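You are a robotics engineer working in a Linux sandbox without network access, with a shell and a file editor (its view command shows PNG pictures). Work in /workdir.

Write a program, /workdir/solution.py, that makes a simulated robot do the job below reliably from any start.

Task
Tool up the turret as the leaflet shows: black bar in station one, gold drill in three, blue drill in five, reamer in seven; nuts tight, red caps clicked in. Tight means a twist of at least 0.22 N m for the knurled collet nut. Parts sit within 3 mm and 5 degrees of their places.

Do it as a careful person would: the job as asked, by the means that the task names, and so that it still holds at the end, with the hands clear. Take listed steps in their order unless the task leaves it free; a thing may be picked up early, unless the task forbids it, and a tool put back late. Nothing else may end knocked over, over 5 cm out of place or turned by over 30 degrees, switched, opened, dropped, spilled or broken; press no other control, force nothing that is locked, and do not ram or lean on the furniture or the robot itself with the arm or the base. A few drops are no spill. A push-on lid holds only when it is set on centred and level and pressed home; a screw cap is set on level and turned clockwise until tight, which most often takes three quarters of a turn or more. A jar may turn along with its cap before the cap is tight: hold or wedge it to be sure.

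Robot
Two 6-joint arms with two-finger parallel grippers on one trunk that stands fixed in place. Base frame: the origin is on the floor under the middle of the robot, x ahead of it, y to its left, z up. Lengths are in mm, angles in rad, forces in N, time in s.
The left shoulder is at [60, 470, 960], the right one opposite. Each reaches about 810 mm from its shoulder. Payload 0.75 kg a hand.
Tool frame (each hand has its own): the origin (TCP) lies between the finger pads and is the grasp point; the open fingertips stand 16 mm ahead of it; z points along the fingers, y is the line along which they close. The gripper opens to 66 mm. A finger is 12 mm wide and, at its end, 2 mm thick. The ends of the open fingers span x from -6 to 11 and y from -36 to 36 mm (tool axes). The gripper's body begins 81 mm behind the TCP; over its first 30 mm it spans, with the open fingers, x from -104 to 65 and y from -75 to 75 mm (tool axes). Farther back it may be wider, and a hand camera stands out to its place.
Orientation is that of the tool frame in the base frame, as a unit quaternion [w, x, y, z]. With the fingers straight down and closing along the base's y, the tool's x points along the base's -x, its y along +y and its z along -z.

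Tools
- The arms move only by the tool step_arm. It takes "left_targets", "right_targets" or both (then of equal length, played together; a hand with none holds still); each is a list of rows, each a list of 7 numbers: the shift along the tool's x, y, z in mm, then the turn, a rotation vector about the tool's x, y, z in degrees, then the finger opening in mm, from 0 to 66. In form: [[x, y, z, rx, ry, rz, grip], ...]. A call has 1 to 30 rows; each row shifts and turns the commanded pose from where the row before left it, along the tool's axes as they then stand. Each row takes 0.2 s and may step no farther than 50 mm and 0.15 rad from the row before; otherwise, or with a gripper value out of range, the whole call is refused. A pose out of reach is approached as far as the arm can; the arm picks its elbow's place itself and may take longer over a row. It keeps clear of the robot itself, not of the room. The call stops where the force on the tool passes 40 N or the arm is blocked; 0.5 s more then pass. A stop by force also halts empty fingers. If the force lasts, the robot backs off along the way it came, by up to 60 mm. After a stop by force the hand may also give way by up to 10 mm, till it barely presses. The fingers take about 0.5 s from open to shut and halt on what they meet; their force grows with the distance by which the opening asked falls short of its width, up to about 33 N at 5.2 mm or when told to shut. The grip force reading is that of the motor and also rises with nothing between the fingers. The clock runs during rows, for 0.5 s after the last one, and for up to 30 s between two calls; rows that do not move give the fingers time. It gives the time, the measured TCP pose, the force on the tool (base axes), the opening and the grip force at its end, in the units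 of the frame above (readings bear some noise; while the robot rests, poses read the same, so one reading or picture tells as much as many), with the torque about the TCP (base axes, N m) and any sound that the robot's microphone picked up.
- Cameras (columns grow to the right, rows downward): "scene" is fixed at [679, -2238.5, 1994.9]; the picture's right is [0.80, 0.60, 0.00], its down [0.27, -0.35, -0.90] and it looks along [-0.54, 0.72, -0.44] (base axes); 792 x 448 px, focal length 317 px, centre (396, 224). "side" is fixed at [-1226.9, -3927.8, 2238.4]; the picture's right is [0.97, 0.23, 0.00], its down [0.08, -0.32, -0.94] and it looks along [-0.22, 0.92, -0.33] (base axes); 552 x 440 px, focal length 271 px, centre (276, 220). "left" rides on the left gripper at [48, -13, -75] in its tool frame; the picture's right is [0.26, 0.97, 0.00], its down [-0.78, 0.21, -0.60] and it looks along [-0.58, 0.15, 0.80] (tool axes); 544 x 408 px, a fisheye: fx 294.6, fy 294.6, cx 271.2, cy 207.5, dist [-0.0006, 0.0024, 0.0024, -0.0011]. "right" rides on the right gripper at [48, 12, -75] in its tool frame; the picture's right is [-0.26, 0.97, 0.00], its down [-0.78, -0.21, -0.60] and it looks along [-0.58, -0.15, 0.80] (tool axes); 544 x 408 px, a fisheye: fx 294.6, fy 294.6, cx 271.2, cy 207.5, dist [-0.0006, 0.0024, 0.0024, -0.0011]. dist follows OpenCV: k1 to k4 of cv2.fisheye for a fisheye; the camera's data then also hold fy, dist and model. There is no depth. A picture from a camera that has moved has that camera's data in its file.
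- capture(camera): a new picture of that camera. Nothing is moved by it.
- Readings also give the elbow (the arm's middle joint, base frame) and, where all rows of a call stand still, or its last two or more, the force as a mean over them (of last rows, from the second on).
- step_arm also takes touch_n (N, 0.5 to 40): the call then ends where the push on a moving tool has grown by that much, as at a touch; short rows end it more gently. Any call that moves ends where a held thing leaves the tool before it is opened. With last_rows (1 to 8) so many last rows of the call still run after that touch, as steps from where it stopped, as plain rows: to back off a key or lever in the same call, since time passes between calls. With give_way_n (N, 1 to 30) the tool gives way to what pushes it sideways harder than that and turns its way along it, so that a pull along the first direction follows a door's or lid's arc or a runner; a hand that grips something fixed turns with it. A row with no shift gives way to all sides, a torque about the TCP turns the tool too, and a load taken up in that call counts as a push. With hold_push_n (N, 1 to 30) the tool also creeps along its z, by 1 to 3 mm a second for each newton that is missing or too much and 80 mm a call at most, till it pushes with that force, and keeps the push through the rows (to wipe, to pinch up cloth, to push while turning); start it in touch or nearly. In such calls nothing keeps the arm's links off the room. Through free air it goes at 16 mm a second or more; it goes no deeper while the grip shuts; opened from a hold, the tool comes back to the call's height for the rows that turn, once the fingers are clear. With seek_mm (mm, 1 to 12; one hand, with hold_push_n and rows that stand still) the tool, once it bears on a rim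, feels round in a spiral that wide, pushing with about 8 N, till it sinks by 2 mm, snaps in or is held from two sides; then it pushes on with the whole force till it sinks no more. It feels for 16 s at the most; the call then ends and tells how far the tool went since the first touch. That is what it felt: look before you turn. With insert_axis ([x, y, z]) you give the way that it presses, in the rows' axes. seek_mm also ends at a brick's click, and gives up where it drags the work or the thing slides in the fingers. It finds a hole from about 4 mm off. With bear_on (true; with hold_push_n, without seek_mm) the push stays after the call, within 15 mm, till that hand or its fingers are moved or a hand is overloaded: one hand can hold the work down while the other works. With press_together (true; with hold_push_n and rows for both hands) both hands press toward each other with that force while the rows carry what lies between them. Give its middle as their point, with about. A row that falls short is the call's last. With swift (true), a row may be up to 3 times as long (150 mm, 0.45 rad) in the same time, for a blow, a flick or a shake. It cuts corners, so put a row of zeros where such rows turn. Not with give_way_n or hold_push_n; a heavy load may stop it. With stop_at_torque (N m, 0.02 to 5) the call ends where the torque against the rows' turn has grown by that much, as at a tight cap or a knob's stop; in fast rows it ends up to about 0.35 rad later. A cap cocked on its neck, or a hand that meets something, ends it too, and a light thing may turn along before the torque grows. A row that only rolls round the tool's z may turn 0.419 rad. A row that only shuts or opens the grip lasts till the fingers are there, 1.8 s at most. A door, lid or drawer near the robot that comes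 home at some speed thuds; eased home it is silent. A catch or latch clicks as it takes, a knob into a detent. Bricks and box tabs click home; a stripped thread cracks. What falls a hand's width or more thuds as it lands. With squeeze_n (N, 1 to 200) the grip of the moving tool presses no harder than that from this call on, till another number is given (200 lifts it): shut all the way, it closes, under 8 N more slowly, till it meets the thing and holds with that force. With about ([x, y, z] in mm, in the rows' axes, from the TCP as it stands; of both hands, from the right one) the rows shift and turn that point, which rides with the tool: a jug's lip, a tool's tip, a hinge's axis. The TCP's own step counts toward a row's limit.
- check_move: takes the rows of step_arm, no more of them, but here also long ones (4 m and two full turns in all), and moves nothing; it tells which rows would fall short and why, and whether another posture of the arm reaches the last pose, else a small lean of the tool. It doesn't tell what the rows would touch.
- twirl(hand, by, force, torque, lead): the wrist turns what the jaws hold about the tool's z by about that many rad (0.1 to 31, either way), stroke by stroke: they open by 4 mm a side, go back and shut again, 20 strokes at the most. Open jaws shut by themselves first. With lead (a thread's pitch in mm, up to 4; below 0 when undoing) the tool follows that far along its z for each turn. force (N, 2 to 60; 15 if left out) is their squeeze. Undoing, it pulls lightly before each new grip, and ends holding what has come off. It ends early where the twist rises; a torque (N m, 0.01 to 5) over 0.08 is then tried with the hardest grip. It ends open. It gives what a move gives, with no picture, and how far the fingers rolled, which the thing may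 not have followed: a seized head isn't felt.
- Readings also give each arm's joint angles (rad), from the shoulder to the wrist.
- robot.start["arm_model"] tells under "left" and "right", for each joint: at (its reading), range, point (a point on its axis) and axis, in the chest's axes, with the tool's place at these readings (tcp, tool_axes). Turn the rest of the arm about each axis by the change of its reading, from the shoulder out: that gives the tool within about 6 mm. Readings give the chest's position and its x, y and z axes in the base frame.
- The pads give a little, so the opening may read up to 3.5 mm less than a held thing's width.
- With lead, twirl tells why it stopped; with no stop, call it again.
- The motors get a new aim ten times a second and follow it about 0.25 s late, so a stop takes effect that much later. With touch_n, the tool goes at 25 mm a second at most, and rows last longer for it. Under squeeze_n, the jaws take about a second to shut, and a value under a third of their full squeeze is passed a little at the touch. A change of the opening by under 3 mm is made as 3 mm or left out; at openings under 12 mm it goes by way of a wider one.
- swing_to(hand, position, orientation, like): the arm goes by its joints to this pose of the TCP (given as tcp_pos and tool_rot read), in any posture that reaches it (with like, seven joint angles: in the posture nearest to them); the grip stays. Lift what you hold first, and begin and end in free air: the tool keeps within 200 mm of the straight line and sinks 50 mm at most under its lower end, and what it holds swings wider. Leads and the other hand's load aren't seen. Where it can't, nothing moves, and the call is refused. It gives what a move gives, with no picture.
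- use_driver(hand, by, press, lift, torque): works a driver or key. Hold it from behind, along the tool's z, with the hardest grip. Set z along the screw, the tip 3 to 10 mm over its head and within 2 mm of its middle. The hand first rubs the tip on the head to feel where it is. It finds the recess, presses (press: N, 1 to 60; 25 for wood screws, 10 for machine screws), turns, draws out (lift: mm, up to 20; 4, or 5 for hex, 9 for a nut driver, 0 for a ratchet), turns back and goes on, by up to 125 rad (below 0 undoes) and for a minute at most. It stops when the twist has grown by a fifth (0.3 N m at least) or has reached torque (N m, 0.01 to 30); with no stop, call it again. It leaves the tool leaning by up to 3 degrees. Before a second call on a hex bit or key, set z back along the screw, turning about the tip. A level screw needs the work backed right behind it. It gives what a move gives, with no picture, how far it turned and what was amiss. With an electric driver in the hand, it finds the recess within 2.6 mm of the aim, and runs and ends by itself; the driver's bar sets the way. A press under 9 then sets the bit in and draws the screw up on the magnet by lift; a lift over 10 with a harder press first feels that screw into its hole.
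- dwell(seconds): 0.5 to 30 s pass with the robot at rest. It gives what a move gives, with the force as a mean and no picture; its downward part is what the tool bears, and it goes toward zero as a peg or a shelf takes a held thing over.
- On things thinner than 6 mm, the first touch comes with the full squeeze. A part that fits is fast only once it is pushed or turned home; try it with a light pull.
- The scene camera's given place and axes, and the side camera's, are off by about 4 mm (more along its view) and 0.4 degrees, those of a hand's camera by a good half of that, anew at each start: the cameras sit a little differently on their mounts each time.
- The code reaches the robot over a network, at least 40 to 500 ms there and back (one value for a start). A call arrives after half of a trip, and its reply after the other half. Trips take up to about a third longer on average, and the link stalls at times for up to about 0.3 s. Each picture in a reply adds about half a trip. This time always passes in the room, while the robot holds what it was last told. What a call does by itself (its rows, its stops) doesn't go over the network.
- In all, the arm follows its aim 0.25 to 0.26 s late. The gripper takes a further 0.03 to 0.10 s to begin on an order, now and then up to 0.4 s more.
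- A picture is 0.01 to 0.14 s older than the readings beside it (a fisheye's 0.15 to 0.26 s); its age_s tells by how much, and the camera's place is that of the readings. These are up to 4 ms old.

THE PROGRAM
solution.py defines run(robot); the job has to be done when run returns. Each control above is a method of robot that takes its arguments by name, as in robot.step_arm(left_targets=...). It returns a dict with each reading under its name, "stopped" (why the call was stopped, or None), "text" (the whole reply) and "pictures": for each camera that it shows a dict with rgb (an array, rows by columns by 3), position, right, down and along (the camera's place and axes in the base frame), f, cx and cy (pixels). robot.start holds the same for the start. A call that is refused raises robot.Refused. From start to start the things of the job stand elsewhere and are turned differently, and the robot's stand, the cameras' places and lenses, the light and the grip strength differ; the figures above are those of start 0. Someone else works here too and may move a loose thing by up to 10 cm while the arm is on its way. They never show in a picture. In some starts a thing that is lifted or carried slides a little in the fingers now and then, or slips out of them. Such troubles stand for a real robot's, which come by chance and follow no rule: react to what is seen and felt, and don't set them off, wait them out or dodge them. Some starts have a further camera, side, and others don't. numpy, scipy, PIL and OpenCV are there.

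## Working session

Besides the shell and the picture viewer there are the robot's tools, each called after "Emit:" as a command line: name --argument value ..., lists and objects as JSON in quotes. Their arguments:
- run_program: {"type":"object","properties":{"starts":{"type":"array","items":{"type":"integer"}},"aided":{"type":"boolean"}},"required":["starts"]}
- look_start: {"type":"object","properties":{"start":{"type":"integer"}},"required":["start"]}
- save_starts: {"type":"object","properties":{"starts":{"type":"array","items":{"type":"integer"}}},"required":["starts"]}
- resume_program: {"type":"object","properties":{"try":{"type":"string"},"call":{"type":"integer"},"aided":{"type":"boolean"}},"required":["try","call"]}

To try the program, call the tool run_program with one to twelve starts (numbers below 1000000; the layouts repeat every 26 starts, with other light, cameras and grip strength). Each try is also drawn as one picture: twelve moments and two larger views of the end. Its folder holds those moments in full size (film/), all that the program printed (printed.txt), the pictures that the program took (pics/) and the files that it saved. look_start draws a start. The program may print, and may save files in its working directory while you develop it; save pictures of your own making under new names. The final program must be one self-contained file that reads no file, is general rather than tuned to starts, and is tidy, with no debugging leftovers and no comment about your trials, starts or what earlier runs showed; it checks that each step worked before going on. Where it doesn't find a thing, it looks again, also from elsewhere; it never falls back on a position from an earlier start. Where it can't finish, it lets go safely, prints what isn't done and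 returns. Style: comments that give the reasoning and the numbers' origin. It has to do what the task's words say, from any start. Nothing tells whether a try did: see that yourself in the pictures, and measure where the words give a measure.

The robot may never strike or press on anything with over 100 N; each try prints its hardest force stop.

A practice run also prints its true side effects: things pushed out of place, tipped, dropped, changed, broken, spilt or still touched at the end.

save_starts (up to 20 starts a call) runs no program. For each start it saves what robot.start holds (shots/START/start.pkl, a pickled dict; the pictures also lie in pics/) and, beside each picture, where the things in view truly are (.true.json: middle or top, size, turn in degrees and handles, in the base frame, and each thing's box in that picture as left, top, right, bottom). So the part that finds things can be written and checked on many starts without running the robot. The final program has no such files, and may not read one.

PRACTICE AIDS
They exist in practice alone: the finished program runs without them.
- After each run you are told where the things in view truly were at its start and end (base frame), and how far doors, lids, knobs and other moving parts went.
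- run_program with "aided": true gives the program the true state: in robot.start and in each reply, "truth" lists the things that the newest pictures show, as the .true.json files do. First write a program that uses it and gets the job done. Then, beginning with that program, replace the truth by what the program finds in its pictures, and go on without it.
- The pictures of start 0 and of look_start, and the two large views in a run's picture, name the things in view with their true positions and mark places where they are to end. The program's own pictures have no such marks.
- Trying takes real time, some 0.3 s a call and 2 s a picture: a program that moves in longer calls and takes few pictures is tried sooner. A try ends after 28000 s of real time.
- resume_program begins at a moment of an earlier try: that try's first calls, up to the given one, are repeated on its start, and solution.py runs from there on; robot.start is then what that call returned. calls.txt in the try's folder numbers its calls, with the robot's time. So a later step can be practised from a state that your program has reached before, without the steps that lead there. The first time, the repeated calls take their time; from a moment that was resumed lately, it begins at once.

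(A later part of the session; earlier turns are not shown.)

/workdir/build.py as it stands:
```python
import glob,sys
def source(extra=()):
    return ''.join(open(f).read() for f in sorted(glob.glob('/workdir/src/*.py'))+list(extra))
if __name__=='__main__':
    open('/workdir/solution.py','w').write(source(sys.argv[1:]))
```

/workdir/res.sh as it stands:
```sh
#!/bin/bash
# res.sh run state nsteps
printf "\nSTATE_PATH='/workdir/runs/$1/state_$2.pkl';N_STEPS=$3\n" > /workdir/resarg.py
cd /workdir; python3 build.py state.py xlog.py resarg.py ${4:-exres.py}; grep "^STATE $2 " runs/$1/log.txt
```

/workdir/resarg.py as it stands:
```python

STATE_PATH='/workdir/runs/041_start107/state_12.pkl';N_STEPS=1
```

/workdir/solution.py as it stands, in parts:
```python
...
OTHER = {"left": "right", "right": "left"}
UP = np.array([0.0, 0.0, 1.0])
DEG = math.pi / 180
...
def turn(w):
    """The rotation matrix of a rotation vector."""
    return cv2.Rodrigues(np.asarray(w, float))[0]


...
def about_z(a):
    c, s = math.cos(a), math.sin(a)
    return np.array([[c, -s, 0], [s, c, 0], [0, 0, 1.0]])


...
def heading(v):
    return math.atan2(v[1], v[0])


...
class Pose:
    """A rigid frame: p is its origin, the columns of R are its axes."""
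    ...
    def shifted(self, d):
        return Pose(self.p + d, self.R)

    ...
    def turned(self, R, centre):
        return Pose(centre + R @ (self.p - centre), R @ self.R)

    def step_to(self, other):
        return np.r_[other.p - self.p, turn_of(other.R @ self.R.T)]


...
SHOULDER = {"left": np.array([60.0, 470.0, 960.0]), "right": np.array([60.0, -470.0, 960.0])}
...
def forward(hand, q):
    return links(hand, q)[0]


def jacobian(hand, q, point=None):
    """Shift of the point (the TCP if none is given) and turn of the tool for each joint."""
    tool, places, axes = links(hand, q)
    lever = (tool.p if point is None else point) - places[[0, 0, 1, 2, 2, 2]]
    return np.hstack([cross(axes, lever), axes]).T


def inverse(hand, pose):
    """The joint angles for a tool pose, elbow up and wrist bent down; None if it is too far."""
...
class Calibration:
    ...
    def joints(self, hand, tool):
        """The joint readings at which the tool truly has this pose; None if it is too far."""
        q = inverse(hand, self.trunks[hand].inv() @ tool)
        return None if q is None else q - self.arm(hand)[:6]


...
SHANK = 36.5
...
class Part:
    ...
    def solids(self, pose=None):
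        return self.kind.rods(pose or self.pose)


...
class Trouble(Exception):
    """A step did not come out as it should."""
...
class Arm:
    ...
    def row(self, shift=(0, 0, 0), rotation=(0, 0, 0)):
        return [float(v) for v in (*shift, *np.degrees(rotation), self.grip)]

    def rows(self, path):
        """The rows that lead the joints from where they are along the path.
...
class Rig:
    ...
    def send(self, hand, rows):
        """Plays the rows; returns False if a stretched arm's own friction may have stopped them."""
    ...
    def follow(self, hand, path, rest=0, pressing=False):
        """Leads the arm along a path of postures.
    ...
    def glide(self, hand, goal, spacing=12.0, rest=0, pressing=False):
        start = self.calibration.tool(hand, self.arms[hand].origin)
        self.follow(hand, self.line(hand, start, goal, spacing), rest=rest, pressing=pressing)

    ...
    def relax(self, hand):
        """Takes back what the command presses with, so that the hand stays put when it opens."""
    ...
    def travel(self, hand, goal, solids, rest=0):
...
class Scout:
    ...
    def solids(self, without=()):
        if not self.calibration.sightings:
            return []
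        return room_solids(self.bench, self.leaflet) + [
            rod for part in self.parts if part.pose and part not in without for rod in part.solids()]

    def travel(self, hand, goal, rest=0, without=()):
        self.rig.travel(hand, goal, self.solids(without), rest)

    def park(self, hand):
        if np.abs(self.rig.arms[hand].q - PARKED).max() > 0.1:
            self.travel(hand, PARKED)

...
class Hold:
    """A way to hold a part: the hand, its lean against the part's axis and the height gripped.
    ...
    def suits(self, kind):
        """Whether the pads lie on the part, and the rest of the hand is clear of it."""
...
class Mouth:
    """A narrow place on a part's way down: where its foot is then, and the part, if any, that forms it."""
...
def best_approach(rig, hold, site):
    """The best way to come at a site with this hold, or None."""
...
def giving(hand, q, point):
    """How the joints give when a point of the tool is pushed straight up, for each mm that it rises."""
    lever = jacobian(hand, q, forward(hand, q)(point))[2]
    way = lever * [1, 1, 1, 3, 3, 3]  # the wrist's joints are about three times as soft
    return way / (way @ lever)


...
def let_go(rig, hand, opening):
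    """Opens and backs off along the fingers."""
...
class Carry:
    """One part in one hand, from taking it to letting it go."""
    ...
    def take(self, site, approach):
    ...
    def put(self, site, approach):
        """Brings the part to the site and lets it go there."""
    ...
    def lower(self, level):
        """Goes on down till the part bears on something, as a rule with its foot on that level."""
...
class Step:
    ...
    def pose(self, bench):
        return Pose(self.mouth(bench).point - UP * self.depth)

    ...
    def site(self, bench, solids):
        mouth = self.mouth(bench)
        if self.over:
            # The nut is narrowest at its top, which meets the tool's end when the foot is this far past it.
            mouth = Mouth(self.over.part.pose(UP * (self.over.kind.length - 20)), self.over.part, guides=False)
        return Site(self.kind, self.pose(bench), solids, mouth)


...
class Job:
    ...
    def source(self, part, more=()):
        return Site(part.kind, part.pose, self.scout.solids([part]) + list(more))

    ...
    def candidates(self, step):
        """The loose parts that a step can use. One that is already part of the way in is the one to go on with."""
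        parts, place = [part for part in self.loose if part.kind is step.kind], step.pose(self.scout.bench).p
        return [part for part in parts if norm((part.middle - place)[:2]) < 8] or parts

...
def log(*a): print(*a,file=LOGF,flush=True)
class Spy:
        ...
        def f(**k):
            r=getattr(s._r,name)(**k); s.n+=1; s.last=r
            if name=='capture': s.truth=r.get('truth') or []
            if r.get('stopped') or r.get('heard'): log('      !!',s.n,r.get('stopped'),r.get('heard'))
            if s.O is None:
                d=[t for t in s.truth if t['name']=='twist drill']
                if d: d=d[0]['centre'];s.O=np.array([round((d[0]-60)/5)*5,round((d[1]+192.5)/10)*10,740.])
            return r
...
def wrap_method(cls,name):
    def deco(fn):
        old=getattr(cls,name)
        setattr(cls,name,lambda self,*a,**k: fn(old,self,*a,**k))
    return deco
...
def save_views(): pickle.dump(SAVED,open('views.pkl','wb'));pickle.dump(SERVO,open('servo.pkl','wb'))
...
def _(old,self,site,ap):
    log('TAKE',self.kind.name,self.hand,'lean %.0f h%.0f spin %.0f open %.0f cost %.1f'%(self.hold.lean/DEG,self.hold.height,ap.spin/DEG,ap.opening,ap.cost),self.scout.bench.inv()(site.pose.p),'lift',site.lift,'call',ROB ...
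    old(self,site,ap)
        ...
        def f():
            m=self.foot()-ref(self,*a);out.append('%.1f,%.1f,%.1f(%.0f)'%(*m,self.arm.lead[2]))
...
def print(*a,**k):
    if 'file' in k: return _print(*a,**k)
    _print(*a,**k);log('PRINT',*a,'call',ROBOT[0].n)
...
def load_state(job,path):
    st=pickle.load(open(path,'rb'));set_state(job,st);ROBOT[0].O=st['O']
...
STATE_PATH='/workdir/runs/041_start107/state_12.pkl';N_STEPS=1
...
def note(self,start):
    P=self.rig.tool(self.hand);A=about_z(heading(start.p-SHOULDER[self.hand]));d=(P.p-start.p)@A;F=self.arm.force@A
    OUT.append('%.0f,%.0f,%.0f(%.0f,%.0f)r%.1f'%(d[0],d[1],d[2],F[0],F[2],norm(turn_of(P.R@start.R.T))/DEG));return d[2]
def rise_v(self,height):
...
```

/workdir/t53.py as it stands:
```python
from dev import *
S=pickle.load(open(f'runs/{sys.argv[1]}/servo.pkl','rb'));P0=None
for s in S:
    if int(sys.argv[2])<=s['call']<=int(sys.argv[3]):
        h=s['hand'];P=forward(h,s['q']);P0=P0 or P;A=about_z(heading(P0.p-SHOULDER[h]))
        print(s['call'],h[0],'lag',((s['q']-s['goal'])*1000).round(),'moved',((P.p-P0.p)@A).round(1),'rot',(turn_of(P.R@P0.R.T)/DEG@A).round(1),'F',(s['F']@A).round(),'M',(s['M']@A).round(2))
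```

```bash
cd /workdir; ulimit -v 3000000; python3 t53.py 044_start107 0 1000 | awk 'NR>0' | grep -v "^$" | cut -c1-170 | sed -n 20,150p
```

```text
48 l lag [-0.  2. -8. -3.  2. -1.] moved [  64.4    5.4 -134. ] rot [ -0.  -22.5  -9.5] F [-10.   1.   3.] M [ 0.03  0.18 -0.1 ]
49 l lag [ 0.  2. -7. -3.  1. -0.] moved [  64.5    5.1 -133.9] rot [ -0.  -22.6  -9.6] F [12.  1. -3.] M [ 0.05  0.02 -0.08]
50 l lag [ 1.  0.  7. -3. -8.  2.] moved [  62.     4.8 -137.2] rot [ -0.1 -22.4  -9.5] F [14.  1. -3.] M [ 0.02  0.14 -0.07]
60 l lag [  1.   2. -19.   1.   4.  -0.] moved [  56.7    5.8 -117. ] rot [ -0.3 -20.4  -9. ] F [16.  0. -3.] M [ 0.   -0.09  0.04]
61 l lag [-2.  1.  0. -2. -0.  0.] moved [ 37.8   8.7 -96.4] rot [ -0.2 -19.6  -8.8] F [16.  1. -3.] M [-0.05 -0.15  0.  ]
62 l lag [-4. -9. 21.  2. -6. -8.] moved [-1.5  1.3  1. ] rot [ 0.2 -0.  -0.6] F [-11.   1.  -4.] M [-0.03 -0.09 -0.15]
65 l lag [  4.   7. -12.  -0.   2.   4.] moved [ 42.7   4.2 -97.6] rot [ -0.8 -21.9  -9.1] F [15. -1. -2.] M [-0.01  0.11  0.09]
67 l lag [ -1. -10.   9.  -4.  -1.  -1.] moved [  46.2    6.7 -108.6] rot [  0.1 -22.2  -9.5] F [-10.  -0.   1.] M [ 0.05  0.1  -0.05]
68 l lag [ 0.  4.  0. -1.  1.  2.] moved [  55.3    5.  -127.9] rot [ -0.2 -21.8  -9.3] F [-13.   0.   2.] M [-0.01  0.14 -0.06]
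69 l lag [ 1.  1. -6. -1.  7.  1.] moved [  62.5    4.4 -134.3] rot [ -0.2 -22.1  -9.4] F [-16.  -0.   1.] M [ 0.01 -0.06 -0.07]
71 l lag [-0. 25. 13.  0. -2. -0.] moved [  62.6    4.7 -134.3] rot [ -0.1 -21.9  -9.3] F [  3.   1. -13.] M [ 0.11 -0.06 -0.11]
72 l lag [ 0. 30. 16. -3.  1.  2.] moved [  62.7    4.7 -133.6] rot [ -0.  -22.   -9.3] F [  7.   0. -15.] M [ 0.06 -0.04 -0.09]
73 l lag [ 0. 29. 19.  1.  6.  1.] moved [  63.     4.5 -129.4] rot [ -0.1 -22.2  -9.2] F [  4.  -0. -16.] M [ 0.16 -0.09 -0.05]
74 l lag [ 0. 30. 22.  4.  2.  1.] moved [  62.9    4.3 -126.2] rot [ -0.2 -22.3  -9.1] F [  2.  -1. -15.] M [ 0.11 -0.19  0.04]
75 l lag [-0. 27. 24.  3.  3.  2.] moved [  62.5    4.6 -122. ] rot [ -0.2 -22.3  -9. ] F [  1.   0. -16.] M [ 0.07 -0.16  0.  ]
76 l lag [-0. 24. 28.  5. -1. -0.] moved [  62.2    4.7 -117. ] rot [ -0.2 -22.4  -9. ] F [  2.  -1. -17.] M [ 0.09 -0.18  0.08]
77 l lag [-1. 24. 28.  7.  1. -3.] moved [  62.1    5.  -111.9] rot [ -0.2 -22.4  -9. ] F [  1.   0. -15.] M [ 0.08 -0.19  0.05]
78 l lag [-1. 29. 25.  8.  0. -7.] moved [  62.6    5.2 -108.8] rot [ -0.2 -22.3  -9.1] F [  1.  -0. -15.] M [ 0.08 -0.21  0.03]
79 l lag [ -2.  24.  28.  13.  -1. -10.] moved [  62.1    5.2 -104.3] rot [ -0.3 -22.4  -9.1] F [  2.  -0. -16.] M [ 0.08 -0.24  0.03]
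80 l lag [ -2.  26.  23.  15.   2. -13.] moved [ 63.    5.3 -99.3] rot [ -0.3 -22.4  -9.1] F [  2.   0. -15.] M [ 0.02 -0.16  0.08]
81 l lag [ -2.  23.  29.   6.  -4. -12.] moved [ 62.7   6.5 -93.8] rot [  0.1 -22.6  -9.3] F [  3.   0. -15.] M [ 0.02 -0.14 -0.14]
82 l lag [-2. -5. 11.  0. -8.  5.] moved [ 61.6   7.5 -73. ] rot [  0.2 -22.2  -8.3] F [  2.   0. -15.] M [ 0.03 -0.2  -0.11]
85 l lag [ 1. -3. -9.  2. 12. -3.] moved [ 62.    6.3 -68.1] rot [ -0.1 -22.   -8.8] F [-16.   1. -10.] M [ 0.05 -0.19  0.07]
86 l lag [ 1. -1. -5.  2.  3. -3.] moved [ 62.2   6.6 -67.9] rot [ -0.1 -22.1  -8.7] F [-7.  1. -6.] M [ 0.06  0.2  -0.11]
87 l lag [  1.  -6. -10.  -3.  -5.   3.] moved [ 65.4   7.  -72. ] rot [  0.  -23.1  -8.7] F [ 2. -0. -2.] M [ 0.11  0.2  -0.07]
106 l lag [ -0.  -1. -23.   2.  11.   2.] moved [  61.3    3.6 -116.3] rot [ -0.  -24.7  -8.1] F [16. -0. -4.] M [-0.01 -0.11  0.06]
107 l lag [ 1. -3.  4. -1. -2.  1.] moved [ 39.7   4.  -98.1] rot [  0.1 -24.1  -8.2] F [15. -0. -4.] M [ 0.   -0.11  0.  ]
108 l lag [ 3. -9. 22. -2. -5.  3.] moved [-1.9 -1.2  1.1] rot [ 0.4 -0.  -0.3] F [-19.   1.  -5.] M [-0.04 -0.02 -0.14]
112 l lag [ -4.   9. -15.   2.  12.  -1.] moved [  33.5   31.8 -151.3] rot [-21.4 -34.3 -58.1] F [-14.  -4.   4.] M [ 0.03 -0.15  0.03]
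114 l lag [ 5. -0.  2.  1.  2.  5.] moved [  39.    18.1 -160.3] rot [-21.3 -34.4 -58.1] F [-14.  -4.   4.] M [ 0.05  0.13 -0.09]
115 l lag [-0. -2.  4.  1. -1. -3.] moved [  46.8   11.7 -169.8] rot [-20.8 -34.7 -58.2] F [-15.  -2.   4.] M [ 0.08  0.05 -0.16]
116 l lag [ 1. -6.  8. -1. -4. -5.] moved [  52.     4.  -177.1] rot [-20.6 -34.6 -58.3] F [-15.  -2.   5.] M [ 0.1  -0.03 -0.22]
118 l lag [ -0.  28.  -1. -15.   4.   9.] moved [  53.2    4.  -174.5] rot [-21.1 -34.3 -58. ] F [ -3.  -1. -13.] M [ 0.04 -0.17  0.09]
119 l lag [ -0.  32.  -2. -14.   4.   7.] moved [  53.2    4.  -174.1] rot [-21.1 -34.3 -58. ] F [  2.   1. -15.] M [ 0.03 -0.15  0.04]
120 l lag [  1.  38.   1. -20.  -0.   8.] moved [  53.4    4.1 -174. ] rot [-20.9 -34.2 -58. ] F [  8.   3. -17.] M [ 0.07 -0.04  0.06]
121 l lag [  1.  45.   2. -24.   1.   8.] moved [  53.5    4.  -173.8] rot [-20.9 -34.2 -58. ] F [ 11.   4. -20.] M [ 0.19 -0.03  0.07]
122 l lag [  1.  50.   6. -27.  -1.  11.] moved [  53.6    4.1 -173.4] rot [-21.  -34.2 -57.9] F [ 15.   5. -21.] M [0.09 0.2  0.1 ]
123 l lag [  1.  57.   9. -31.  -2.  10.] moved [  53.6    4.1 -173.2] rot [-21.  -34.2 -57.9] F [ 15.   5. -23.] M [0.39 0.14 0.02]
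124 l lag [  0.  63.  11. -33.  -0.   9.] moved [  53.6    4.1 -172.9] rot [-21.1 -34.3 -57.9] F [ 25.   7. -26.] M [0.25 0.23 0.05]
125 l lag [ -1.  70.  14. -33.   2.   8.] moved [  53.4    4.2 -172.2] rot [-21.3 -34.4 -57.9] F [ 13.   5. -25.] M [0.4  0.09 0.  ]
126 l lag [ -2.  76.  15. -36.   5.   9.] moved [  53.7    4.2 -170.7] rot [-21.4 -34.4 -57.9] F [ 17.   6. -28.] M [0.39 0.17 0.06]
127 l lag [ -3.  85.  18. -41.   5.   7.] moved [  53.1    4.7 -170.9] rot [-21.5 -34.3 -57.9] F [ 4.  0. -3.] M [-0.17  0.05  0.07]
133 l lag [  2.  -2. -17. -13.   8.  13.] moved [  50.5   11.3 -163.6] rot [-21.4 -34.5 -58.1] F [15.  3. -6.] M [ 0.04 -0.13  0.07]
134 l lag [-1. -5. 13. 12. -6. -8.] moved [  33.    30.2 -149.7] rot [-21.8 -34.8 -57.2] F [14.  3. -5.] M [0.1  0.05 0.09]
136 l lag [  1.   8. -10.  -5.  15.   6.] moved [ 0.3 -0.1  1.4] rot [0.5 0.3 0.1] F [-19.   1.  -5.] M [0.11 0.13 0.04]
139 l lag [ -1.   0.  -3.   9.  -1. -13.] moved [ 40.8   5.6 -97.3] rot [ -0.9 -21.9  -9.5] F [16. -1. -3.] M [0.02 0.13 0.11]
141 l lag [-3. -5. 12.  7. -1. -6.] moved [  45.6    6.9 -113. ] rot [ -0.6 -21.8  -9.2] F [-14.   1.   1.] M [-0.04 -0.07 -0.06]
142 l lag [  4.   3. -10. -15.  11.  12.] moved [  57.7    5.2 -124.3] rot [  0.1 -21.9  -9.3] F [-15.   1.   1.] M [ 0.    0.14 -0.09]
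143 l lag [ 0. -2.  1. 11. -6. -6.] moved [  63.8    3.7 -133.9] rot [ -0.8 -22.5  -9.3] F [-11.  -1.   3.] M [0.04 0.13 0.12]
144 l lag [ 0. -2.  1. -2. -5.  2.] moved [  63.9    5.3 -134. ] rot [ -0.3 -22.5  -9.3] F [-5. -0.  2.] M [-0.01  0.07 -0.11]
146 l lag [ 1. 27. 16. -3.  5.  5.] moved [  63.3    5.1 -134.5] rot [ -0.3 -22.2  -9.2] F [ -1.  -1. -13.] M [-0.12 -0.16 -0.13]
147 l lag [ 1. 32. 16. -2. 12.  3.] moved [  63.7    5.  -133.2] rot [ -0.3 -22.1  -9.3] F [  9.  -1. -13.] M [0.05 0.5  0.04]
148 l lag [ 1. 39. 20. -2. 11.  4.] moved [  64.1    4.9 -132.7] rot [ -0.3 -22.3  -9.3] F [  2.  -1. -17.] M [-0.03 -0.12 -0.11]
149 l lag [ 1. 45. 22.  2. 11.  2.] moved [  64.8    4.5 -131.8] rot [ -0.4 -22.4  -9.3] F [ 13.  -1. -17.] M [0.02 0.52 0.06]
150 l lag [ 4. 52. 26. -8. 11. 11.] moved [  65.1    4.1 -131.3] rot [ -0.1 -22.5  -9.3] F [  3.   0. -20.] M [-0.05 -0.   -0.14]
151 l lag [ 2. 57. 29. -2. 14.  6.] moved [  65.2    4.5 -130.5] rot [ -0.3 -22.6  -9.2] F [ 10.  -1. -22.] M [0.02 0.47 0.  ]
152 l lag [-3.  2.  4.  5. -0. -0.] moved [ 80.6   6.3 -79.2] rot [  0.  -28.6  -9.2] F [-1. -1. -0.] M [-0.02  0.06 -0.07]
158 l lag [  0.  -3. -13.  -1.  -1.  -2.] moved [ 81.6   3.4 -64.7] rot [  0.1 -29.2  -9.2] F [16. -1. -2.] M [ 0.02 -0.12  0.03]
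159 l lag [ 2. -4.  4. -2. -6. -0.] moved [ 60.2   3.4 -46.5] rot [  0.1 -28.5  -9.2] F [17.  0. -1.] M [-0.05 -0.09 -0.06]
160 l lag [-1. -4. 14.  3. -3. -7.] moved [-0.9 -0.5  0.4] rot [ 0.2  0.1 -0.7] F [-18.   2.  -5.] M [ 0.04 -0.06 -0.15]
164 l lag [ 1.  0. -9.  3.  4.  5.] moved [  34.2   29.7 -148.3] rot [-21.1 -34.4 -57.9] F [-2. -1.  3.] M [-0.    0.11 -0.04]
166 l lag [  6.   1.  -2. -10.   6.  17.] moved [  38.7   17.3 -161.2] rot [-21.3 -34.4 -58.2] F [-14.  -4.   4.] M [-0.02  0.12 -0.08]
167 l lag [ -2.  -4.  11.  10.  -7. -12.] moved [  47.    11.7 -170.1] rot [-20.5 -35.5 -58.2] F [-13.  -3.   4.] M [-0.04  0.13 -0.05]
168 l lag [ -1.   8. -15.  -3.   2.   2.] moved [  56.     4.8 -178.1] rot [-20.4 -35.3 -58.5] F [-9. -1.  2.] M [-0.07 -0.06 -0.07]
169 l lag [ 1.  1. -2. -0. -3. -2.] moved [  54.2    3.8 -177.9] rot [-20.5 -35.3 -58.4] F [17.  5. -6.] M [ 0.02  0.2  -0.04]
171 l lag [ -0.  30.  11. -12.  -3.   2.] moved [  53.2    2.7 -177.6] rot [-20.9 -35.  -58.1] F [  5.   2. -10.] M [ 0.13 -0.18  0.1 ]
172 l lag [ -1.  31.  16. -15.  -3.  -0.] moved [  53.4    3.1 -174.9] rot [-20.7 -35.2 -58.3] F [ 12.   3. -16.] M [0.14 0.18 0.17]
173 l lag [-2. 36. 17. -9. -5. -7.] moved [  53.4    3.1 -174.6] rot [-20.8 -35.4 -58.2] F [ 14.   4. -18.] M [0.21 0.09 0.11]
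174 l lag [ -2.  43.  19. -15.  -4.  -8.] moved [  53.2    3.1 -174.4] rot [-20.8 -35.3 -58.4] F [ 14.   3. -20.] M [ 0.19  0.02 -0.17]
175 l lag [ -3.  49.  20. -16.   0.  -7.] moved [  53.1    3.3 -173.3] rot [-21.1 -35.4 -58.3] F [ 10.   2. -22.] M [ 0.28  0.05 -0.03]
176 l lag [ -5.  57.  20. -16.   3.  -7.] moved [  53.5    3.6 -171.8] rot [-21.3 -35.6 -58.2] F [  6.   2. -22.] M [0.26 0.01 0.04]
177 l lag [ -5.  65.  16. -26.   9.   3.] moved [  53.7    4.  -169.9] rot [-21.5 -35.3 -58.1] F [ 15.   5. -25.] M [0.07 0.28 0.05]
178 l lag [ -5.  74.  19. -27.   6.   2.] moved [  53.8    4.1 -169.6] rot [-21.6 -35.3 -58. ] F [ 16.   6. -28.] M [ 0.17  0.2  -0.16]
179 l lag [ -5.  81.  23. -30.   6.   2.] moved [  53.7    3.8 -169.5] rot [-21.7 -35.3 -58. ] F [ 19.   6. -30.] M [0.28 0.16 0.13]
180 l lag [ -5.  87.  27. -38.   6.   0.] moved [  52.8    3.8 -170.6] rot [-21.6 -35.  -58.2] F [ 4.  2. -2.] M [-0.15  0.1   0.  ]
186 l lag [-0. -6. -2.  3. -1.  7.] moved [  49.1   11.7 -165.5] rot [-21.5 -35.5 -57.8] F [15.  3. -7.] M [-0.04 -0.06  0.21]
187 l lag [-2.  5. -8.  1.  9. -0.] moved [  33.1   30.5 -151.6] rot [-22.1 -35.1 -58.2] F [12.  3. -6.] M [-0.06 -0.02  0.22]
189 l lag [  7.  -6.   0. -10.  -1.  12.] moved [ 1.2 -2.3  6.4] rot [ 0.7 -0.8 -0. ] F [-2. -2.  2.] M [0.05 0.12 0.16]
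192 l lag [-3. -2.  1. -0. 12. -6.] moved [  30.5   19.3 -109.1] rot [-10.4 -27.6 -39.5] F [3. 1. 5.] M [-0.02  0.12 -0.02]
194 l lag [ 0.  0.  7. -2.  3.  1.] moved [  38.9   13.4 -122.5] rot [ -9.8 -27.8 -39.4] F [-14.  -2.   1.] M [ 0.01  0.01 -0.14]
195 l lag [-1. -2.  2. -3. -2.  7.] moved [  50.1    9.5 -131.5] rot [ -9.4 -28.3 -39.1] F [-14.  -2.   1.] M [-0.   -0.09 -0.01]
196 l lag [-2. -0. -1. -3.  4.  2.] moved [  56.6    5.2 -140.7] rot [ -9.5 -28.3 -39.4] F [-13.  -1.   3.] M [-0.02  0.12 -0.01]
198 l lag [  1.  25.  12.   4. -11. -16.] moved [  56.9    3.5 -138.8] rot [ -9.4 -28.1 -39.8] F [ 20.   2. -14.] M [ 0.08 -0.08 -0.02]
199 l lag [ 1. 29. 17. -3. -7. -8.] moved [  56.1    3.7 -137.4] rot [ -9.5 -27.9 -39.6] F [  5.   1. -16.] M [ 0.12 -0.29  0.  ]
200 l lag [ 2. 28. 21. -6. -6. -5.] moved [  56.8    3.8 -132.2] rot [ -9.3 -28.2 -39.5] F [ 10.   2. -14.] M [0.25 0.04 0.13]
201 l lag [  1.  31.  19.  -2.  -3. -11.] moved [  56.8    3.7 -127.9] rot [ -9.4 -28.1 -39.7] F [  0.   0. -16.] M [ 0.08 -0.18  0.03]
202 l lag [  1.  29.  22.  -3.  -5. -12.] moved [  56.6    4.2 -123.1] rot [ -9.3 -28.2 -39.7] F [  1.   0. -16.] M [ 0.1  -0.15  0.03]
203 l lag [  0.  33.  18.  -3.  -1. -10.] moved [  56.8    4.2 -119.7] rot [ -9.5 -28.  -39.6] F [  0.   1. -16.] M [ 0.16 -0.05  0.02]
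204 l lag [  0.  35.  16.  -3.   1. -11.] moved [  57.2    4.3 -116.4] rot [ -9.5 -28.  -39.6] F [  1.  -0. -16.] M [ 0.08 -0.17  0.03]
205 l lag [ -1.  28.  19.   2.  -1. -17.] moved [  57.1    4.6 -110. ] rot [ -9.3 -28.3 -39.7] F [  9.   2. -14.] M [ 0.14 -0.12  0.02]
206 l lag [-0. 27. 22. -7. -6. -3.] moved [  57.     6.  -104.5] rot [ -9.1 -28.1 -39.1] F [  0.   1. -15.] M [ 0.06 -0.17  0.  ]
207 l lag [ 0. 28. 22. -5. -7. -6.] moved [ 57.4   5.8 -99.3] rot [ -9.1 -28.2 -39.2] F [  1.   1. -16.] M [ 0.07 -0.14 -0.01]
208 l lag [ 1. -2.  4. -2. -4.  0.] moved [ 57.3   5.8 -79.1] rot [ -9.  -28.2 -39.1] F [  1.   1. -15.] M [ 0.08 -0.15 -0.01]
211 l lag [  5.   1. -19. -10.   8.  11.] moved [ 58.7   4.3 -73.7] rot [ -9.2 -29.1 -39.1] F [ 19.   2. -10.] M [0.13 0.1  0.03]
212 l lag [-4.  2. -0.  5. -1. -3.] moved [ 56.    8.4 -77.2] rot [ -9.6 -28.9 -38.6] F [ 21.   2. -10.] M [ 0.08  0.18 -0.08]
213 l lag [ -3. -11.   1.   3.   2.   5.] moved [ 55.6   7.4 -80.4] rot [ -9.6 -29.3 -38.5] F [ 6.  1. -3.] M [ 0.07  0.2  -0.05]
233 l lag [  0.   0. -18.   3.   8.   4.] moved [  53.     6.4 -125.4] rot [ -9.4 -31.1 -39. ] F [15.  1. -5.] M [ 0.06 -0.    0.11]
234 l lag [  2.  -1.   6.   4. -10.  -3.] moved [  30.9   17.2 -110.6] rot [ -9.  -30.4 -38.8] F [14.  3. -4.] M [-0.01  0.    0.11]
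```

```bash
cd /workdir; cp -r src bak/src_c10a; cat > exjam.py <<'EOF'
OUT=[]
def note(self,start):
    P=self.rig.tool(self.hand);A=about_z(heading(start.p-SHOULDER[self.hand]));d=(P.p-start.p)@A;F=self.arm.force@A
    OUT.append('%.0f(%.0f,%.0f)'%(d[2],F[0],F[2]));return d[2]
ELBOW=np.array([0,0,1e-3,0,0,0])
def rise_v(self,height):
    rig,hand,arm=self.rig,self.hand,self.arm;start=rig.tool(hand);mode=MODE[0]
    q=arm.q.copy();z=0;stalls=0;total=0
    sag=giving(hand,q,self.hold.pad)
    for k in range(26):
        z0=z
        tool=start.shifted(UP*(max(z,0)+mode[2]))
        goal=rig.calibration.joints(hand,tool)+(mode[1]+min(total,5))*sag
        if mode[0]=='dither' and (stalls or mode[4]):
            path=[goal+s*mode[3]*ELBOW for s in (1,-1,1,-1)]+[goal]
        elif mode[0]=='slow' and stalls:
            path=[goal+(-1)**stalls*min(mode[3]*(stalls+1)//2,16)*ELBOW]
        elif mode[0]=='twist' and (stalls or mode[4]):
            foot=start(self.part.grasp.p)
            path=[rig.calibration.joints(hand,tool.turned(about_z(s*mode[3]*DEG),foot))+(mode[1]+min(total,5))*sag for s in (1,-1)]+[goal]
        else: path=[goal]
        rig.follow(hand,path,pressing=True);z=note(self,start)
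        if z>40: break
        stalls=stalls+1 if z-z0<2 and k else 0
        total+=stalls>0
        if stalls>8: raise Trouble('no rise')
    else: raise Trouble('slow')
    arm.aim=None;rig.glide(hand,start.shifted(UP*height))
MODE=[None]
def run(robot):
    R=Spy(robot);job=Job(R);load_state(job,STATE_PATH);rig=job.rig;sc=job.scout
    step=next(s for s in job.steps if s.ready and not s.done);part=job.candidates(step)[0];home=Pose(part.pose.p)
    hand=HAND;sc.park(OTHER[hand]);old=Carry.rise
    try:
      for lean,h,mode in HOLDS:
        MODE[0]=mode;OUT.clear()
        hold=Hold(hand,lean*DEG,h);part.pose=home;site=job.source(part);site.mouth=Mouth(home.p+UP*SHANK);ap=hold.suits(part.kind) and best_approach(rig,hold,site)
        if not ap: log('no',lean,h);continue
        c=job.carry=Carry(sc,part,hold);Carry.rise=rise_v
        try: c.take(site,ap);r='ok'
        except Trouble as t: r=str(t)[:30]
        Carry.rise=old
        log('JT',lean,h,'spin %.0f'%(ap.spin/DEG),mode,r,len(OUT),' '.join(OUT))
        if r=='ok': c.put(site,ap)
        elif c.arm.load:
            rig.relax(hand)
            c.lower(home.p[2]);let_go(rig,hand,ap.opening)
    except Trouble as t: print('TROUBLE',t)
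    finally: save_views()
EOF
./res.sh 041_start107 12 1 exjam.py; cat >> solution.py <<'EOF'
HAND='left'
HOLDS=[(l,h,m) for l,h in ((30,80),(50,48),(20,80),(60,48)) for m in (('plain',10,10),('dither',10,10,8,0),('slow',10,10,6),('twist',10,10,4,0))]
EOF
```

```text
STATE 12 call 598 t 902.3
```

```bash
cd /workdir; tail -5 solution.py; ls runs | tail -3
```

```text
            c.lower(home.p[2]);let_go(rig,hand,ap.opening)
    except Trouble as t: print('TROUBLE',t)
    finally: save_views()
HAND='left'
HOLDS=[(l,h,m) for l,h in ((30,80),(50,48),(20,80),(60,48)) for m in (('plain',10,10),('dither',10,10,8,0),('slow',10,10,6),('twist',10,10,4,0))]
042_start107
043_start107
044_start107
```

Emit:
resume_program --try "041_start107" --call 598 --aided true

```text
start 107: the program ran to its end; ended at 1817 s after 805 calls; force stops 0; side effects: none; picture: runs/045_start107/film.png
truly, at the start (base frame, mm): boring holder middle [440.0, 299.0, 775.0], turned 180.0 degrees; boring holder middle [378.0, 109.0, 775.0], turned 173.0 degrees; reducing sleeve middle [482.0, -414.0, 759.0], turned -146.0 degrees; collet holder middle [363.0, 344.0, 778.0], turned -130.0 degrees; collet holder middle [660.0, 129.0, 778.0], turned -146.0 degrees; spring collet middle [628.0, -424.0, 759.0], turned -170.0 degrees; short spot drill middle [605.0, -338.0, 785.0], turned -90.0 degrees; knurled collet nut middle [564.0, 439.0, 753.0], turned 29.0 degrees; knurled collet nut middle [453.0, 175.0, 753.0], turned 19.0 degrees; blanking cap middle [392.0, -34.0, 754.0], turned -164.0 degrees; blanking cap middle [383.0, -262.0, 754.0], turned -64.0 degrees; blanking cap middle [387.0, -170.0, 754.0], turned -80.0 degrees; blanking cap middle [418.0, -95.0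, 754.0], turned 11.0 degrees
truly, at the end (base frame, mm): reducing sleeve middle [735.0, -190.0, 759.0], turned -180.0 degrees; boring holder middle [378.0, 109.0, 775.0], turned 173.0 degrees; collet holder middle [545.0, 103.0, 804.0], turned -123.0 degrees; spring collet middle [545.0, -63.0, 835.0], turned 115.0 degrees; collet holder middle [545.0, -63.0, 804.0], turned -138.0 degrees; twist drill middle [545.0, -62.0, 872.0], turned -77.0 degrees; reamer middle [544.0, 103.0, 867.0], turned -140.0 degrees; knurled collet nut middle [545.0, 103.0, 845.0], turned 4.0 degrees; blanking cap middle [604.0, 79.0, 802.0], turned -179.0 degrees; blanking cap middle [604.0, -39.0, 802.0], turned 155.0 degrees; blanking cap middle [486.0, -39.0, 802.0], turned 115.0 degrees; blanking cap middle [486.0, 79.0, 802.0], turned 115.0 degrees; leaflet middle [839.0, 100.0, 873.0], turned -80.0 degrees
```

```bash
cd /workdir; grep -h "^JT\|^no \|TROUBLE" runs/045*/log.txt | cut -c1-330
```

```text
JT 30 80 spin 320 ('plain', 10, 10) no rise 10 1(-2,-14) 1(4,-15) 1(5,-16) 2(9,-14) 2(7,-14) 2(1,-15) 3(2,-16) 4(2,-16) 4(2,-16) 4(1,-16)
JT 30 80 spin 320 ('dither', 10, 10, 8, 0) slow 26 1(11,-14) 1(7,-15) 2(17,-14) 2(22,-15) 2(14,-16) 3(3,-16) 5(13,-12) 7(14,-11) 7(0,-15) 8(21,-11) 10(7,-15) 13(6,-13) 13(8,-14) 15(7,-14) 17(15,-12) 19(5,-14) 22(9,-14) 23(11,-14) 26(4,-14) 27(6,-15) 29(10,-13) 32(10,-12) 32(4,-15) 35(7,-13) 36(-1,-15) 39(13,-13)
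JT 30 80 spin 320 ('slow', 10, 10, 6) ok 23 1(3,-14) 1(5,-15) 2(8,-14) 2(24,-12) 3(-3,-15) 4(24,-13) 7(-2,-16) 9(13,-14) 11(2,-16) 12(18,-14) 13(2,-16) 13(23,-12) 18(-3,-13) 20(17,-14) 21(4,-15) 21(14,-14) 23(0,-16) 24(20,-12) 31(-6,-14) 33(14,-13) 36(5,-14) 39(11,-13) 41(12,-12)
JT 30 80 spin 320 ('twist', 10, 10, 4, 0) no rise 20 2(1,-12) 2(4,-13) 4(11,-12) 5(-0,-12) 5(1,-14) 6(16,-13) 6(8,-14) 7(4,-15) 11(19,-11) 11(3,-15) 14(14,-13) 14(6,-15) 16(12,-14) 17(5,-12) 19(14,-11) 20(4,-13) 21(22,-11) 22(16,-12) 24(18,-12) 24(13,-13)
JT 50 48 spin 270 ('plain', 10, 10) ok 21 1(21,-17) 1(16,-17) 1(10,-17) 2(3,-17) 3(12,-16) 5(8,-16) 7(8,-16) 12(17,-16) 14(6,-15) 16(8,-16) 18(6,-16) 21(5,-17) 22(2,-17) 22(1,-16) 23(2,-17) 27(10,-16) 30(14,-15) 32(14,-17) 35(10,-15) 39(9,-16) 42(9,-16)
JT 50 48 spin 270 ('dither', 10, 10, 8, 0) ok 19 0(4,-16) 0(3,-16) 2(21,-15) 5(3,-14) 5(2,-16) 6(12,-13) 9(21,-16) 12(21,-17) 14(13,-16) 16(14,-16) 17(10,-16) 21(22,-15) 22(4,-16) 25(20,-14) 29(12,-15) 33(11,-16) 34(6,-16) 39(18,-14) 42(7,-15)
JT 50 48 spin 270 ('slow', 10, 10, 6) ok 16 1(12,-16) 1(12,-17) 3(-0,-16) 5(22,-17) 6(10,-16) 9(0,-16) 11(16,-15) 14(9,-15) 15(19,-16) 18(9,-15) 23(19,-16) 27(21,-16) 33(14,-16) 35(6,-16) 39(7,-16) 42(5,-16)
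JT 50 48 spin 270 ('twist', 10, 10, 4, 0) ok 16 0(8,-16) 1(9,-17) 3(22,-15) 4(20,-16) 8(21,-16) 10(21,-16) 13(20,-15) 16(19,-17) 19(21,-15) 20(10,-17) 23(21,-14) 27(12,-16) 30(10,-16) 30(2,-16) 35(20,-14) 41(11,-15)
JT 20 80 spin 310 ('plain', 10, 10) no rise 13 1(8,-13) 1(10,-12) 1(2,-14) 4(-4,-14) 5(-0,-15) 5(8,-12) 6(9,-15) 7(5,-14) 8(5,-14) 8(2,-14) 9(0,-14) 10(4,-15) 10(4,-15)
JT 20 80 spin 310 ('dither', 10, 10, 8, 0) ok 23 1(-1,-14) 2(4,-14) 2(20,-17) 2(7,-17) 4(28,-12) 4(16,-15) 4(24,-16) 7(15,-13) 8(9,-13) 11(12,-12) 12(17,-14) 14(24,-11) 16(5,-13) 17(7,-14) 19(19,-13) 21(15,-12) 25(18,-12) 27(8,-13) 28(14,-13) 31(27,-10) 33(4,-15) 39(17,-9) 44(-3,-13)
JT 20 80 spin 310 ('slow', 10, 10, 6) slow 26 1(4,-14) 1(1,-15) 4(6,-15) 4(10,-16) 4(7,-18) 4(32,-13) 4(2,-20) 4(31,-12) 7(-1,-15) 10(16,-14) 11(13,-15) 14(2,-15) 13(35,-12) 13(-6,-10) 14(14,-7) 16(-14,-10) 17(28,-12) 17(10,-16) 17(31,-13) 18(18,-14) 18(31,-12) 24(1,-14) 25(8,-15) 27(5,-12) 27(18,-12) 28(2,-15)
JT 20 80 spin 310 ('twist', 10, 10, 4, 0) no rise 14 1(-2,-12) 2(3,-13) 2(25,-12) 3(21,-11) 5(20,-10) 5(8,-14) 6(16,-13) 7(10,-15) 9(22,-11) 9(26,-12) 7(9,-20) 7(16,-17) 8(17,-12) 10(10,-14)
JT 60 48 spin 270 ('plain', 10, 10) ok 17 0(10,-18) 0(10,-18) 1(8,-19) 2(10,-16) 5(10,-17) 8(17,-17) 11(14,-16) 12(12,-16) 14(14,-17) 17(11,-16) 20(11,-16) 23(11,-17) 27(17,-17) 31(14,-17) 34(14,-16) 38(9,-16) 42(12,-16)
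JT 60 48 spin 270 ('dither', 10, 10, 8, 0) ok 19 1(17,-14) 2(7,-11) 2(10,-18) 3(10,-17) 4(14,-18) 6(14,-17) 8(17,-17) 13(21,-16) 16(11,-17) 16(8,-18) 18(18,-16) 19(15,-18) 22(1,-16) 24(6,-16) 28(18,-15) 31(13,-16) 33(14,-16) 36(10,-16) 41(13,-16)
JT 60 48 spin 270 ('slow', 10, 10, 6) ok 17 2(19,-16) 3(17,-19) 3(5,-17) 5(17,-18) 8(4,-15) 10(16,-17) 12(3,-16) 14(15,-17) 17(0,-15) 20(19,-17) 24(18,-17) 27(15,-16) 30(19,-17) 33(17,-17) 35(12,-15) 39(14,-16) 42(13,-16)
JT 60 48 spin 270 ('twist', 10, 10, 4, 0) ok 15 1(6,-17) 1(7,-17) 5(22,-17) 8(22,-18) 12(17,-18) 15(17,-18) 17(16,-18) 21(18,-16) 24(17,-16) 27(16,-17) 28(11,-17) 32(21,-16) 37(18,-16) 40(14,-16) 43(17,-16)
```

```bash
cd /workdir; ls runs/045_start107 | head; sed -n 640,643p runs/045_start107/calls.txt | cut -c1-400; cat state.py | head -40
```

```text
calls.txt
film
film.png
log.txt
pics
printed.txt
servo.pkl
solution.py
views.pkl
640 949.1 s step_arm
641 950.6 s step_arm
642 951.4 s step_arm
643 953.0 s step_arm

def P2(p): return None if p is None else (p.p,p.R)
def P1(p): return None if p is None else Pose(*p)
def get_state(job):
    sc=job.scout;c=sc.calibration
    return dict(x=c.x,guess=c.guess,doubt=c.doubt,bench=P2(c.bench),sight=[(h,q,P2(s),i) for h,q,s,i in c.sightings],ms=[(h,P2(m),i) for h,m,i in c.mount_sightings],
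      parts=[(p.kind.name,P2(p.pose),P2(p.grasp),job.steps.index(p.step) if p.step else None) for p in sc.parts],leaflet=P2(sc.leaflet),wood=sc.wood,done=[s.done for s in job.steps],
      chucks=[(s.home,s.number,s.tight) for s in job.steps if isinstance(s,ChuckStep)],setbacks=[(p,h.hand,h.lean,h.height) for p,h in sc.rig.setbacks],
      arms={h:(a.way,a.grip,sc.parts.index(a.load) if a.load else None) for h,a in sc.rig.arms.items()})
def set_state(job,st):
    sc=job.scout;c=sc.calibration
    c.x,c.guess,c.doubt=st['x'],st['guess'],st['doubt'];c.sightings=[(h,q,P1(s),i) for h,q,s,i in st['sight']];c.mount_sightings=[(h,P1(m),i) for h,m,i in st['ms']]
    c.bench=P1(st['bench']);c.update();sc.parts=[]
    for home,number,tight in st.get('chucks',[]):
        step=next(s for s in job.steps if s.kind is NUT and s.number==home);ch=ChuckStep(chuck_of(step.over.kind),home);ch.number,ch.tight=number,tight
        job.steps.insert(job.steps.index(step),ch);sc.kit.append(ch.kind)
        for j in (step,step.over,step.over.into,step.into): job.steps.remove(j);sc.kit.remove(j.kind)
    K={k.name:k for k in sc.kit}
    for n,p,g,k in st['parts']:
        part=Part(K[n],P1(p));part.grasp=P1(g);sc.parts.append(part)
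        if k is not None: job.steps[k].accept(part)
    for s,d in zip(job.steps,st['done']): s.done=s.clicked=d
    sc.calibrated=True;sc.leaflet=P1(st['leaflet']);sc.wood=st['wood'];sc.rig.setbacks=[(p,Hold(*h)) for p,*h in st.get('setbacks',[])]
    for h,(w,g,l) in st['arms'].items():
        a=sc.rig.arms[h];a.way,a.grip,a.load=w,g,None if l is None else sc.parts[l]
```

```bash
cd /workdir; cat > exsag.py <<'EOF'
CMD={}
@wrap_method(Rig,'send')
def _(old,self,hand,rows):
    C=CMD.setdefault(hand,forward(hand,self.arms[hand].q))
    for r in rows: C=C@Pose(r[:3],turn(np.radians(r[3:6])))
    CMD[hand]=C
    return old(self,hand,rows)
def cycles(rig,hand,tag):
    arm=rig.arms[hand];out=[]
    for j in range(6):
        amp=[.04,.04,.05,.06,.06,.06][j];res=[]
        for s in (1,-2,2,-1):
            c=inverse(hand,CMD[hand]);g=c+np.eye(6)[j]*s*amp*(-1 if j==1 else 1);rows=[];C=CMD[hand]
            for p in np.linspace(c,g,5)[1:]:
                st=C.step_to(forward(hand,p));rows.append(arm.row(st[:3]@C.R,st[3:]@C.R));C=forward(hand,p)
            rig.send(hand,rows+[arm.row()]*2);res.append((inverse(hand,CMD[hand])-arm.q)[j]*1000)
        out.append(((res[1]+res[2])/2,abs(res[2]-res[1])/2))
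    log('SAG',tag,'mean',np.array(out)[:,0],'band',np.array(out)[:,1],'q',arm.q,'F',arm.force,'M',arm.moment)
    return np.array(out)[:,0]
def run(robot):
    R=Spy(robot);job=Job(R);load_state(job,STATE_PATH);rig=job.rig;sc=job.scout
    step=next(s for s in job.steps if s.ready and not s.done);part=job.candidates(step)[0];home=Pose(part.pose.p)
    hand=HAND;sc.park(OTHER[hand])
    def rise_v(self,height):
        start=rig.tool(hand);z=0;sag=giving(hand,self.arm.q,self.hold.pad)
        for k in range(26):
            goal=rig.calibration.joints(hand,start.shifted(UP*(max(z,0)+16)))+10*sag
            rig.follow(hand,[goal+s*np.array([0,0,8e-3,0,0,0]) for s in (1,-1,0)],pressing=True);z=rig.tool(hand).p[2]-start.p[2]
            log('   z %.0f'%z,self.arm.force)
            if z>40: break
        else: raise Trouble('slow')
        self.arm.aim=None;rig.glide(hand,start.shifted(UP*(height+45)))
    Carry.rise=rise_v
    try:
      for lean,h in HOLDS:
        hold=Hold(hand,lean*DEG,h);part.pose=home;site=job.source(part);site.mouth=Mouth(home.p+UP*SHANK);ap=hold.suits(part.kind) and best_approach(rig,hold,site)
        c=job.carry=Carry(sc,part,hold);c.take(site,ap);q=c.arm.q.copy()
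        a=cycles(rig,hand,'load');c.put(site,ap)
        rig.travel(hand,q,sc.solids([part])) if 0 else (rig.glide(hand,rig.tool(hand).shifted(UP*120)),rig.glide(hand,rig.calibration.tool(hand,q).shifted(UP*40)))
        b=cycles(rig,hand,'free')
        log('DIFF',lean,h,a-b,'lever',jacobian(hand,q,forward(hand,q)(hold.pad))[2],'K',9*jacobian(hand,q,forward(hand,q)(hold.pad))[2]/(a-b))
    except Trouble as t: print('TROUBLE',t)
    finally: save_views()
EOF
./res.sh 041_start107 12 1 exsag.py; cat >> solution.py <<'EOF'
HAND='left'
HOLDS=[(30,80),(50,48),(60,48)]
EOF
```

```text
STATE 12 call 598 t 902.3
```

Emit:
resume_program --try "041_start107" --call 598 --aided true

```text
start 107: the program ran to its end; ended at 945 s after 36 calls; force stops 0; side effects: collet nut is still touched; picture: runs/046_start107/film.png
truly, at the start (base frame, mm): boring holder middle [440.0, 299.0, 775.0], turned 180.0 degrees; boring holder middle [378.0, 109.0, 775.0], turned 173.0 degrees; reducing sleeve middle [482.0, -414.0, 759.0], turned -146.0 degrees; collet holder middle [363.0, 344.0, 778.0], turned -130.0 degrees; collet holder middle [660.0, 129.0, 778.0], turned -146.0 degrees; spring collet middle [628.0, -424.0, 759.0], turned -170.0 degrees; short spot drill middle [605.0, -338.0, 785.0], turned -90.0 degrees; knurled collet nut middle [564.0, 439.0, 753.0], turned 29.0 degrees; knurled collet nut middle [453.0, 175.0, 753.0], turned 19.0 degrees; blanking cap middle [392.0, -34.0, 754.0], turned -164.0 degrees; blanking cap middle [383.0, -262.0, 754.0], turned -64.0 degrees; blanking cap middle [387.0, -170.0, 754.0], turned -80.0 degrees; blanking cap middle [418.0, -95.0, 754.0], turned 11.0 degrees
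truly, at the end (base frame, mm): reducing sleeve middle [735.0, -190.0, 759.0], turned -180.0 degrees; boring holder middle [378.0, 109.0, 775.0], turned 173.0 degrees; reducing sleeve middle [482.0, -414.0, 759.0], turned -146.0 degrees; collet holder middle [544.0, 104.0, 808.0], turned -123.0 degrees; spring collet middle [545.0, -63.0, 835.0], turned 115.0 degrees; collet holder middle [545.0, -63.0, 804.0], turned -138.0 degrees; spring collet middle [543.0, 104.0, 839.0], turned 57.0 degrees; twist drill middle [545.0, -62.0, 872.0], turned -77.0 degrees; reamer middle [541.0, 105.0, 871.0], turned -135.0 degrees; knurled collet nut middle [543.0, 105.0, 849.0], turned 6.0 degrees; blanking cap middle [604.0, 79.0, 802.0], turned -179.0 degrees; blanking cap middle [604.0, -39.0, 802.0], turned 155.0 degrees; blanking cap middle [486.0, -39.0, 802.0], turned 115.0 degrees; blanking cap middle [486.0, 79.0, 802.0], turned 115.0 degrees; leaflet middle [839.0, 100.0, 873.0], turned -80.0 degrees
TROUBLE slow
```

```bash
cd /workdir; grep -h "^SAG\|^DIFF\|TROUBLE\|^   z" runs/046*/log.txt | cut -c1-330
```

```text
   z 1 [ 12.9 -10.7 -21.2]
   z 2 [ 16.6 -12.6 -21.6]
   z 2 [  5.6  -6.  -21.4]
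   z 2 [  6.2  -4.6 -19.1]
   z 3 [ 12.8  -9.9 -19. ]
   z 3 [  9.1  -7.8 -19.4]
   z 3 [ 20.7 -16.  -16.5]
   z 3 [ 15.2 -13.1 -17.6]
   z 3 [  9.   -6.9 -20.7]
   z 3 [ 11.8 -10.2 -21.5]
   z 3 [  4.6  -3.4 -21. ]
   z 4 [  9.3  -8.2 -19.1]
   z 4 [  8.8  -7.5 -20.9]
   z 4 [ 16.5 -13.7 -19.4]
   z 4 [  7.9  -6.4 -21.8]
   z 4 [  9.   -7.7 -20.4]
   z 4 [  6.4  -5.6 -21.9]
   z 5 [  7.5  -6.2 -21.9]
   z 5 [ 16.9 -13.4 -19. ]
   z 5 [  2.6  -1.3 -22. ]
   z 5 [ 11.   -9.1 -19.4]
   z 6 [ 13.4 -11.3 -18.8]
   z 5 [ 18.6 -16.  -16.8]
   z 6 [  3.   -2.3 -18.9]
   z 6 [ 10.3  -7.4 -20.7]
   z 6 [  5.   -4.  -21.6]
PRINT TROUBLE slow call 36
```

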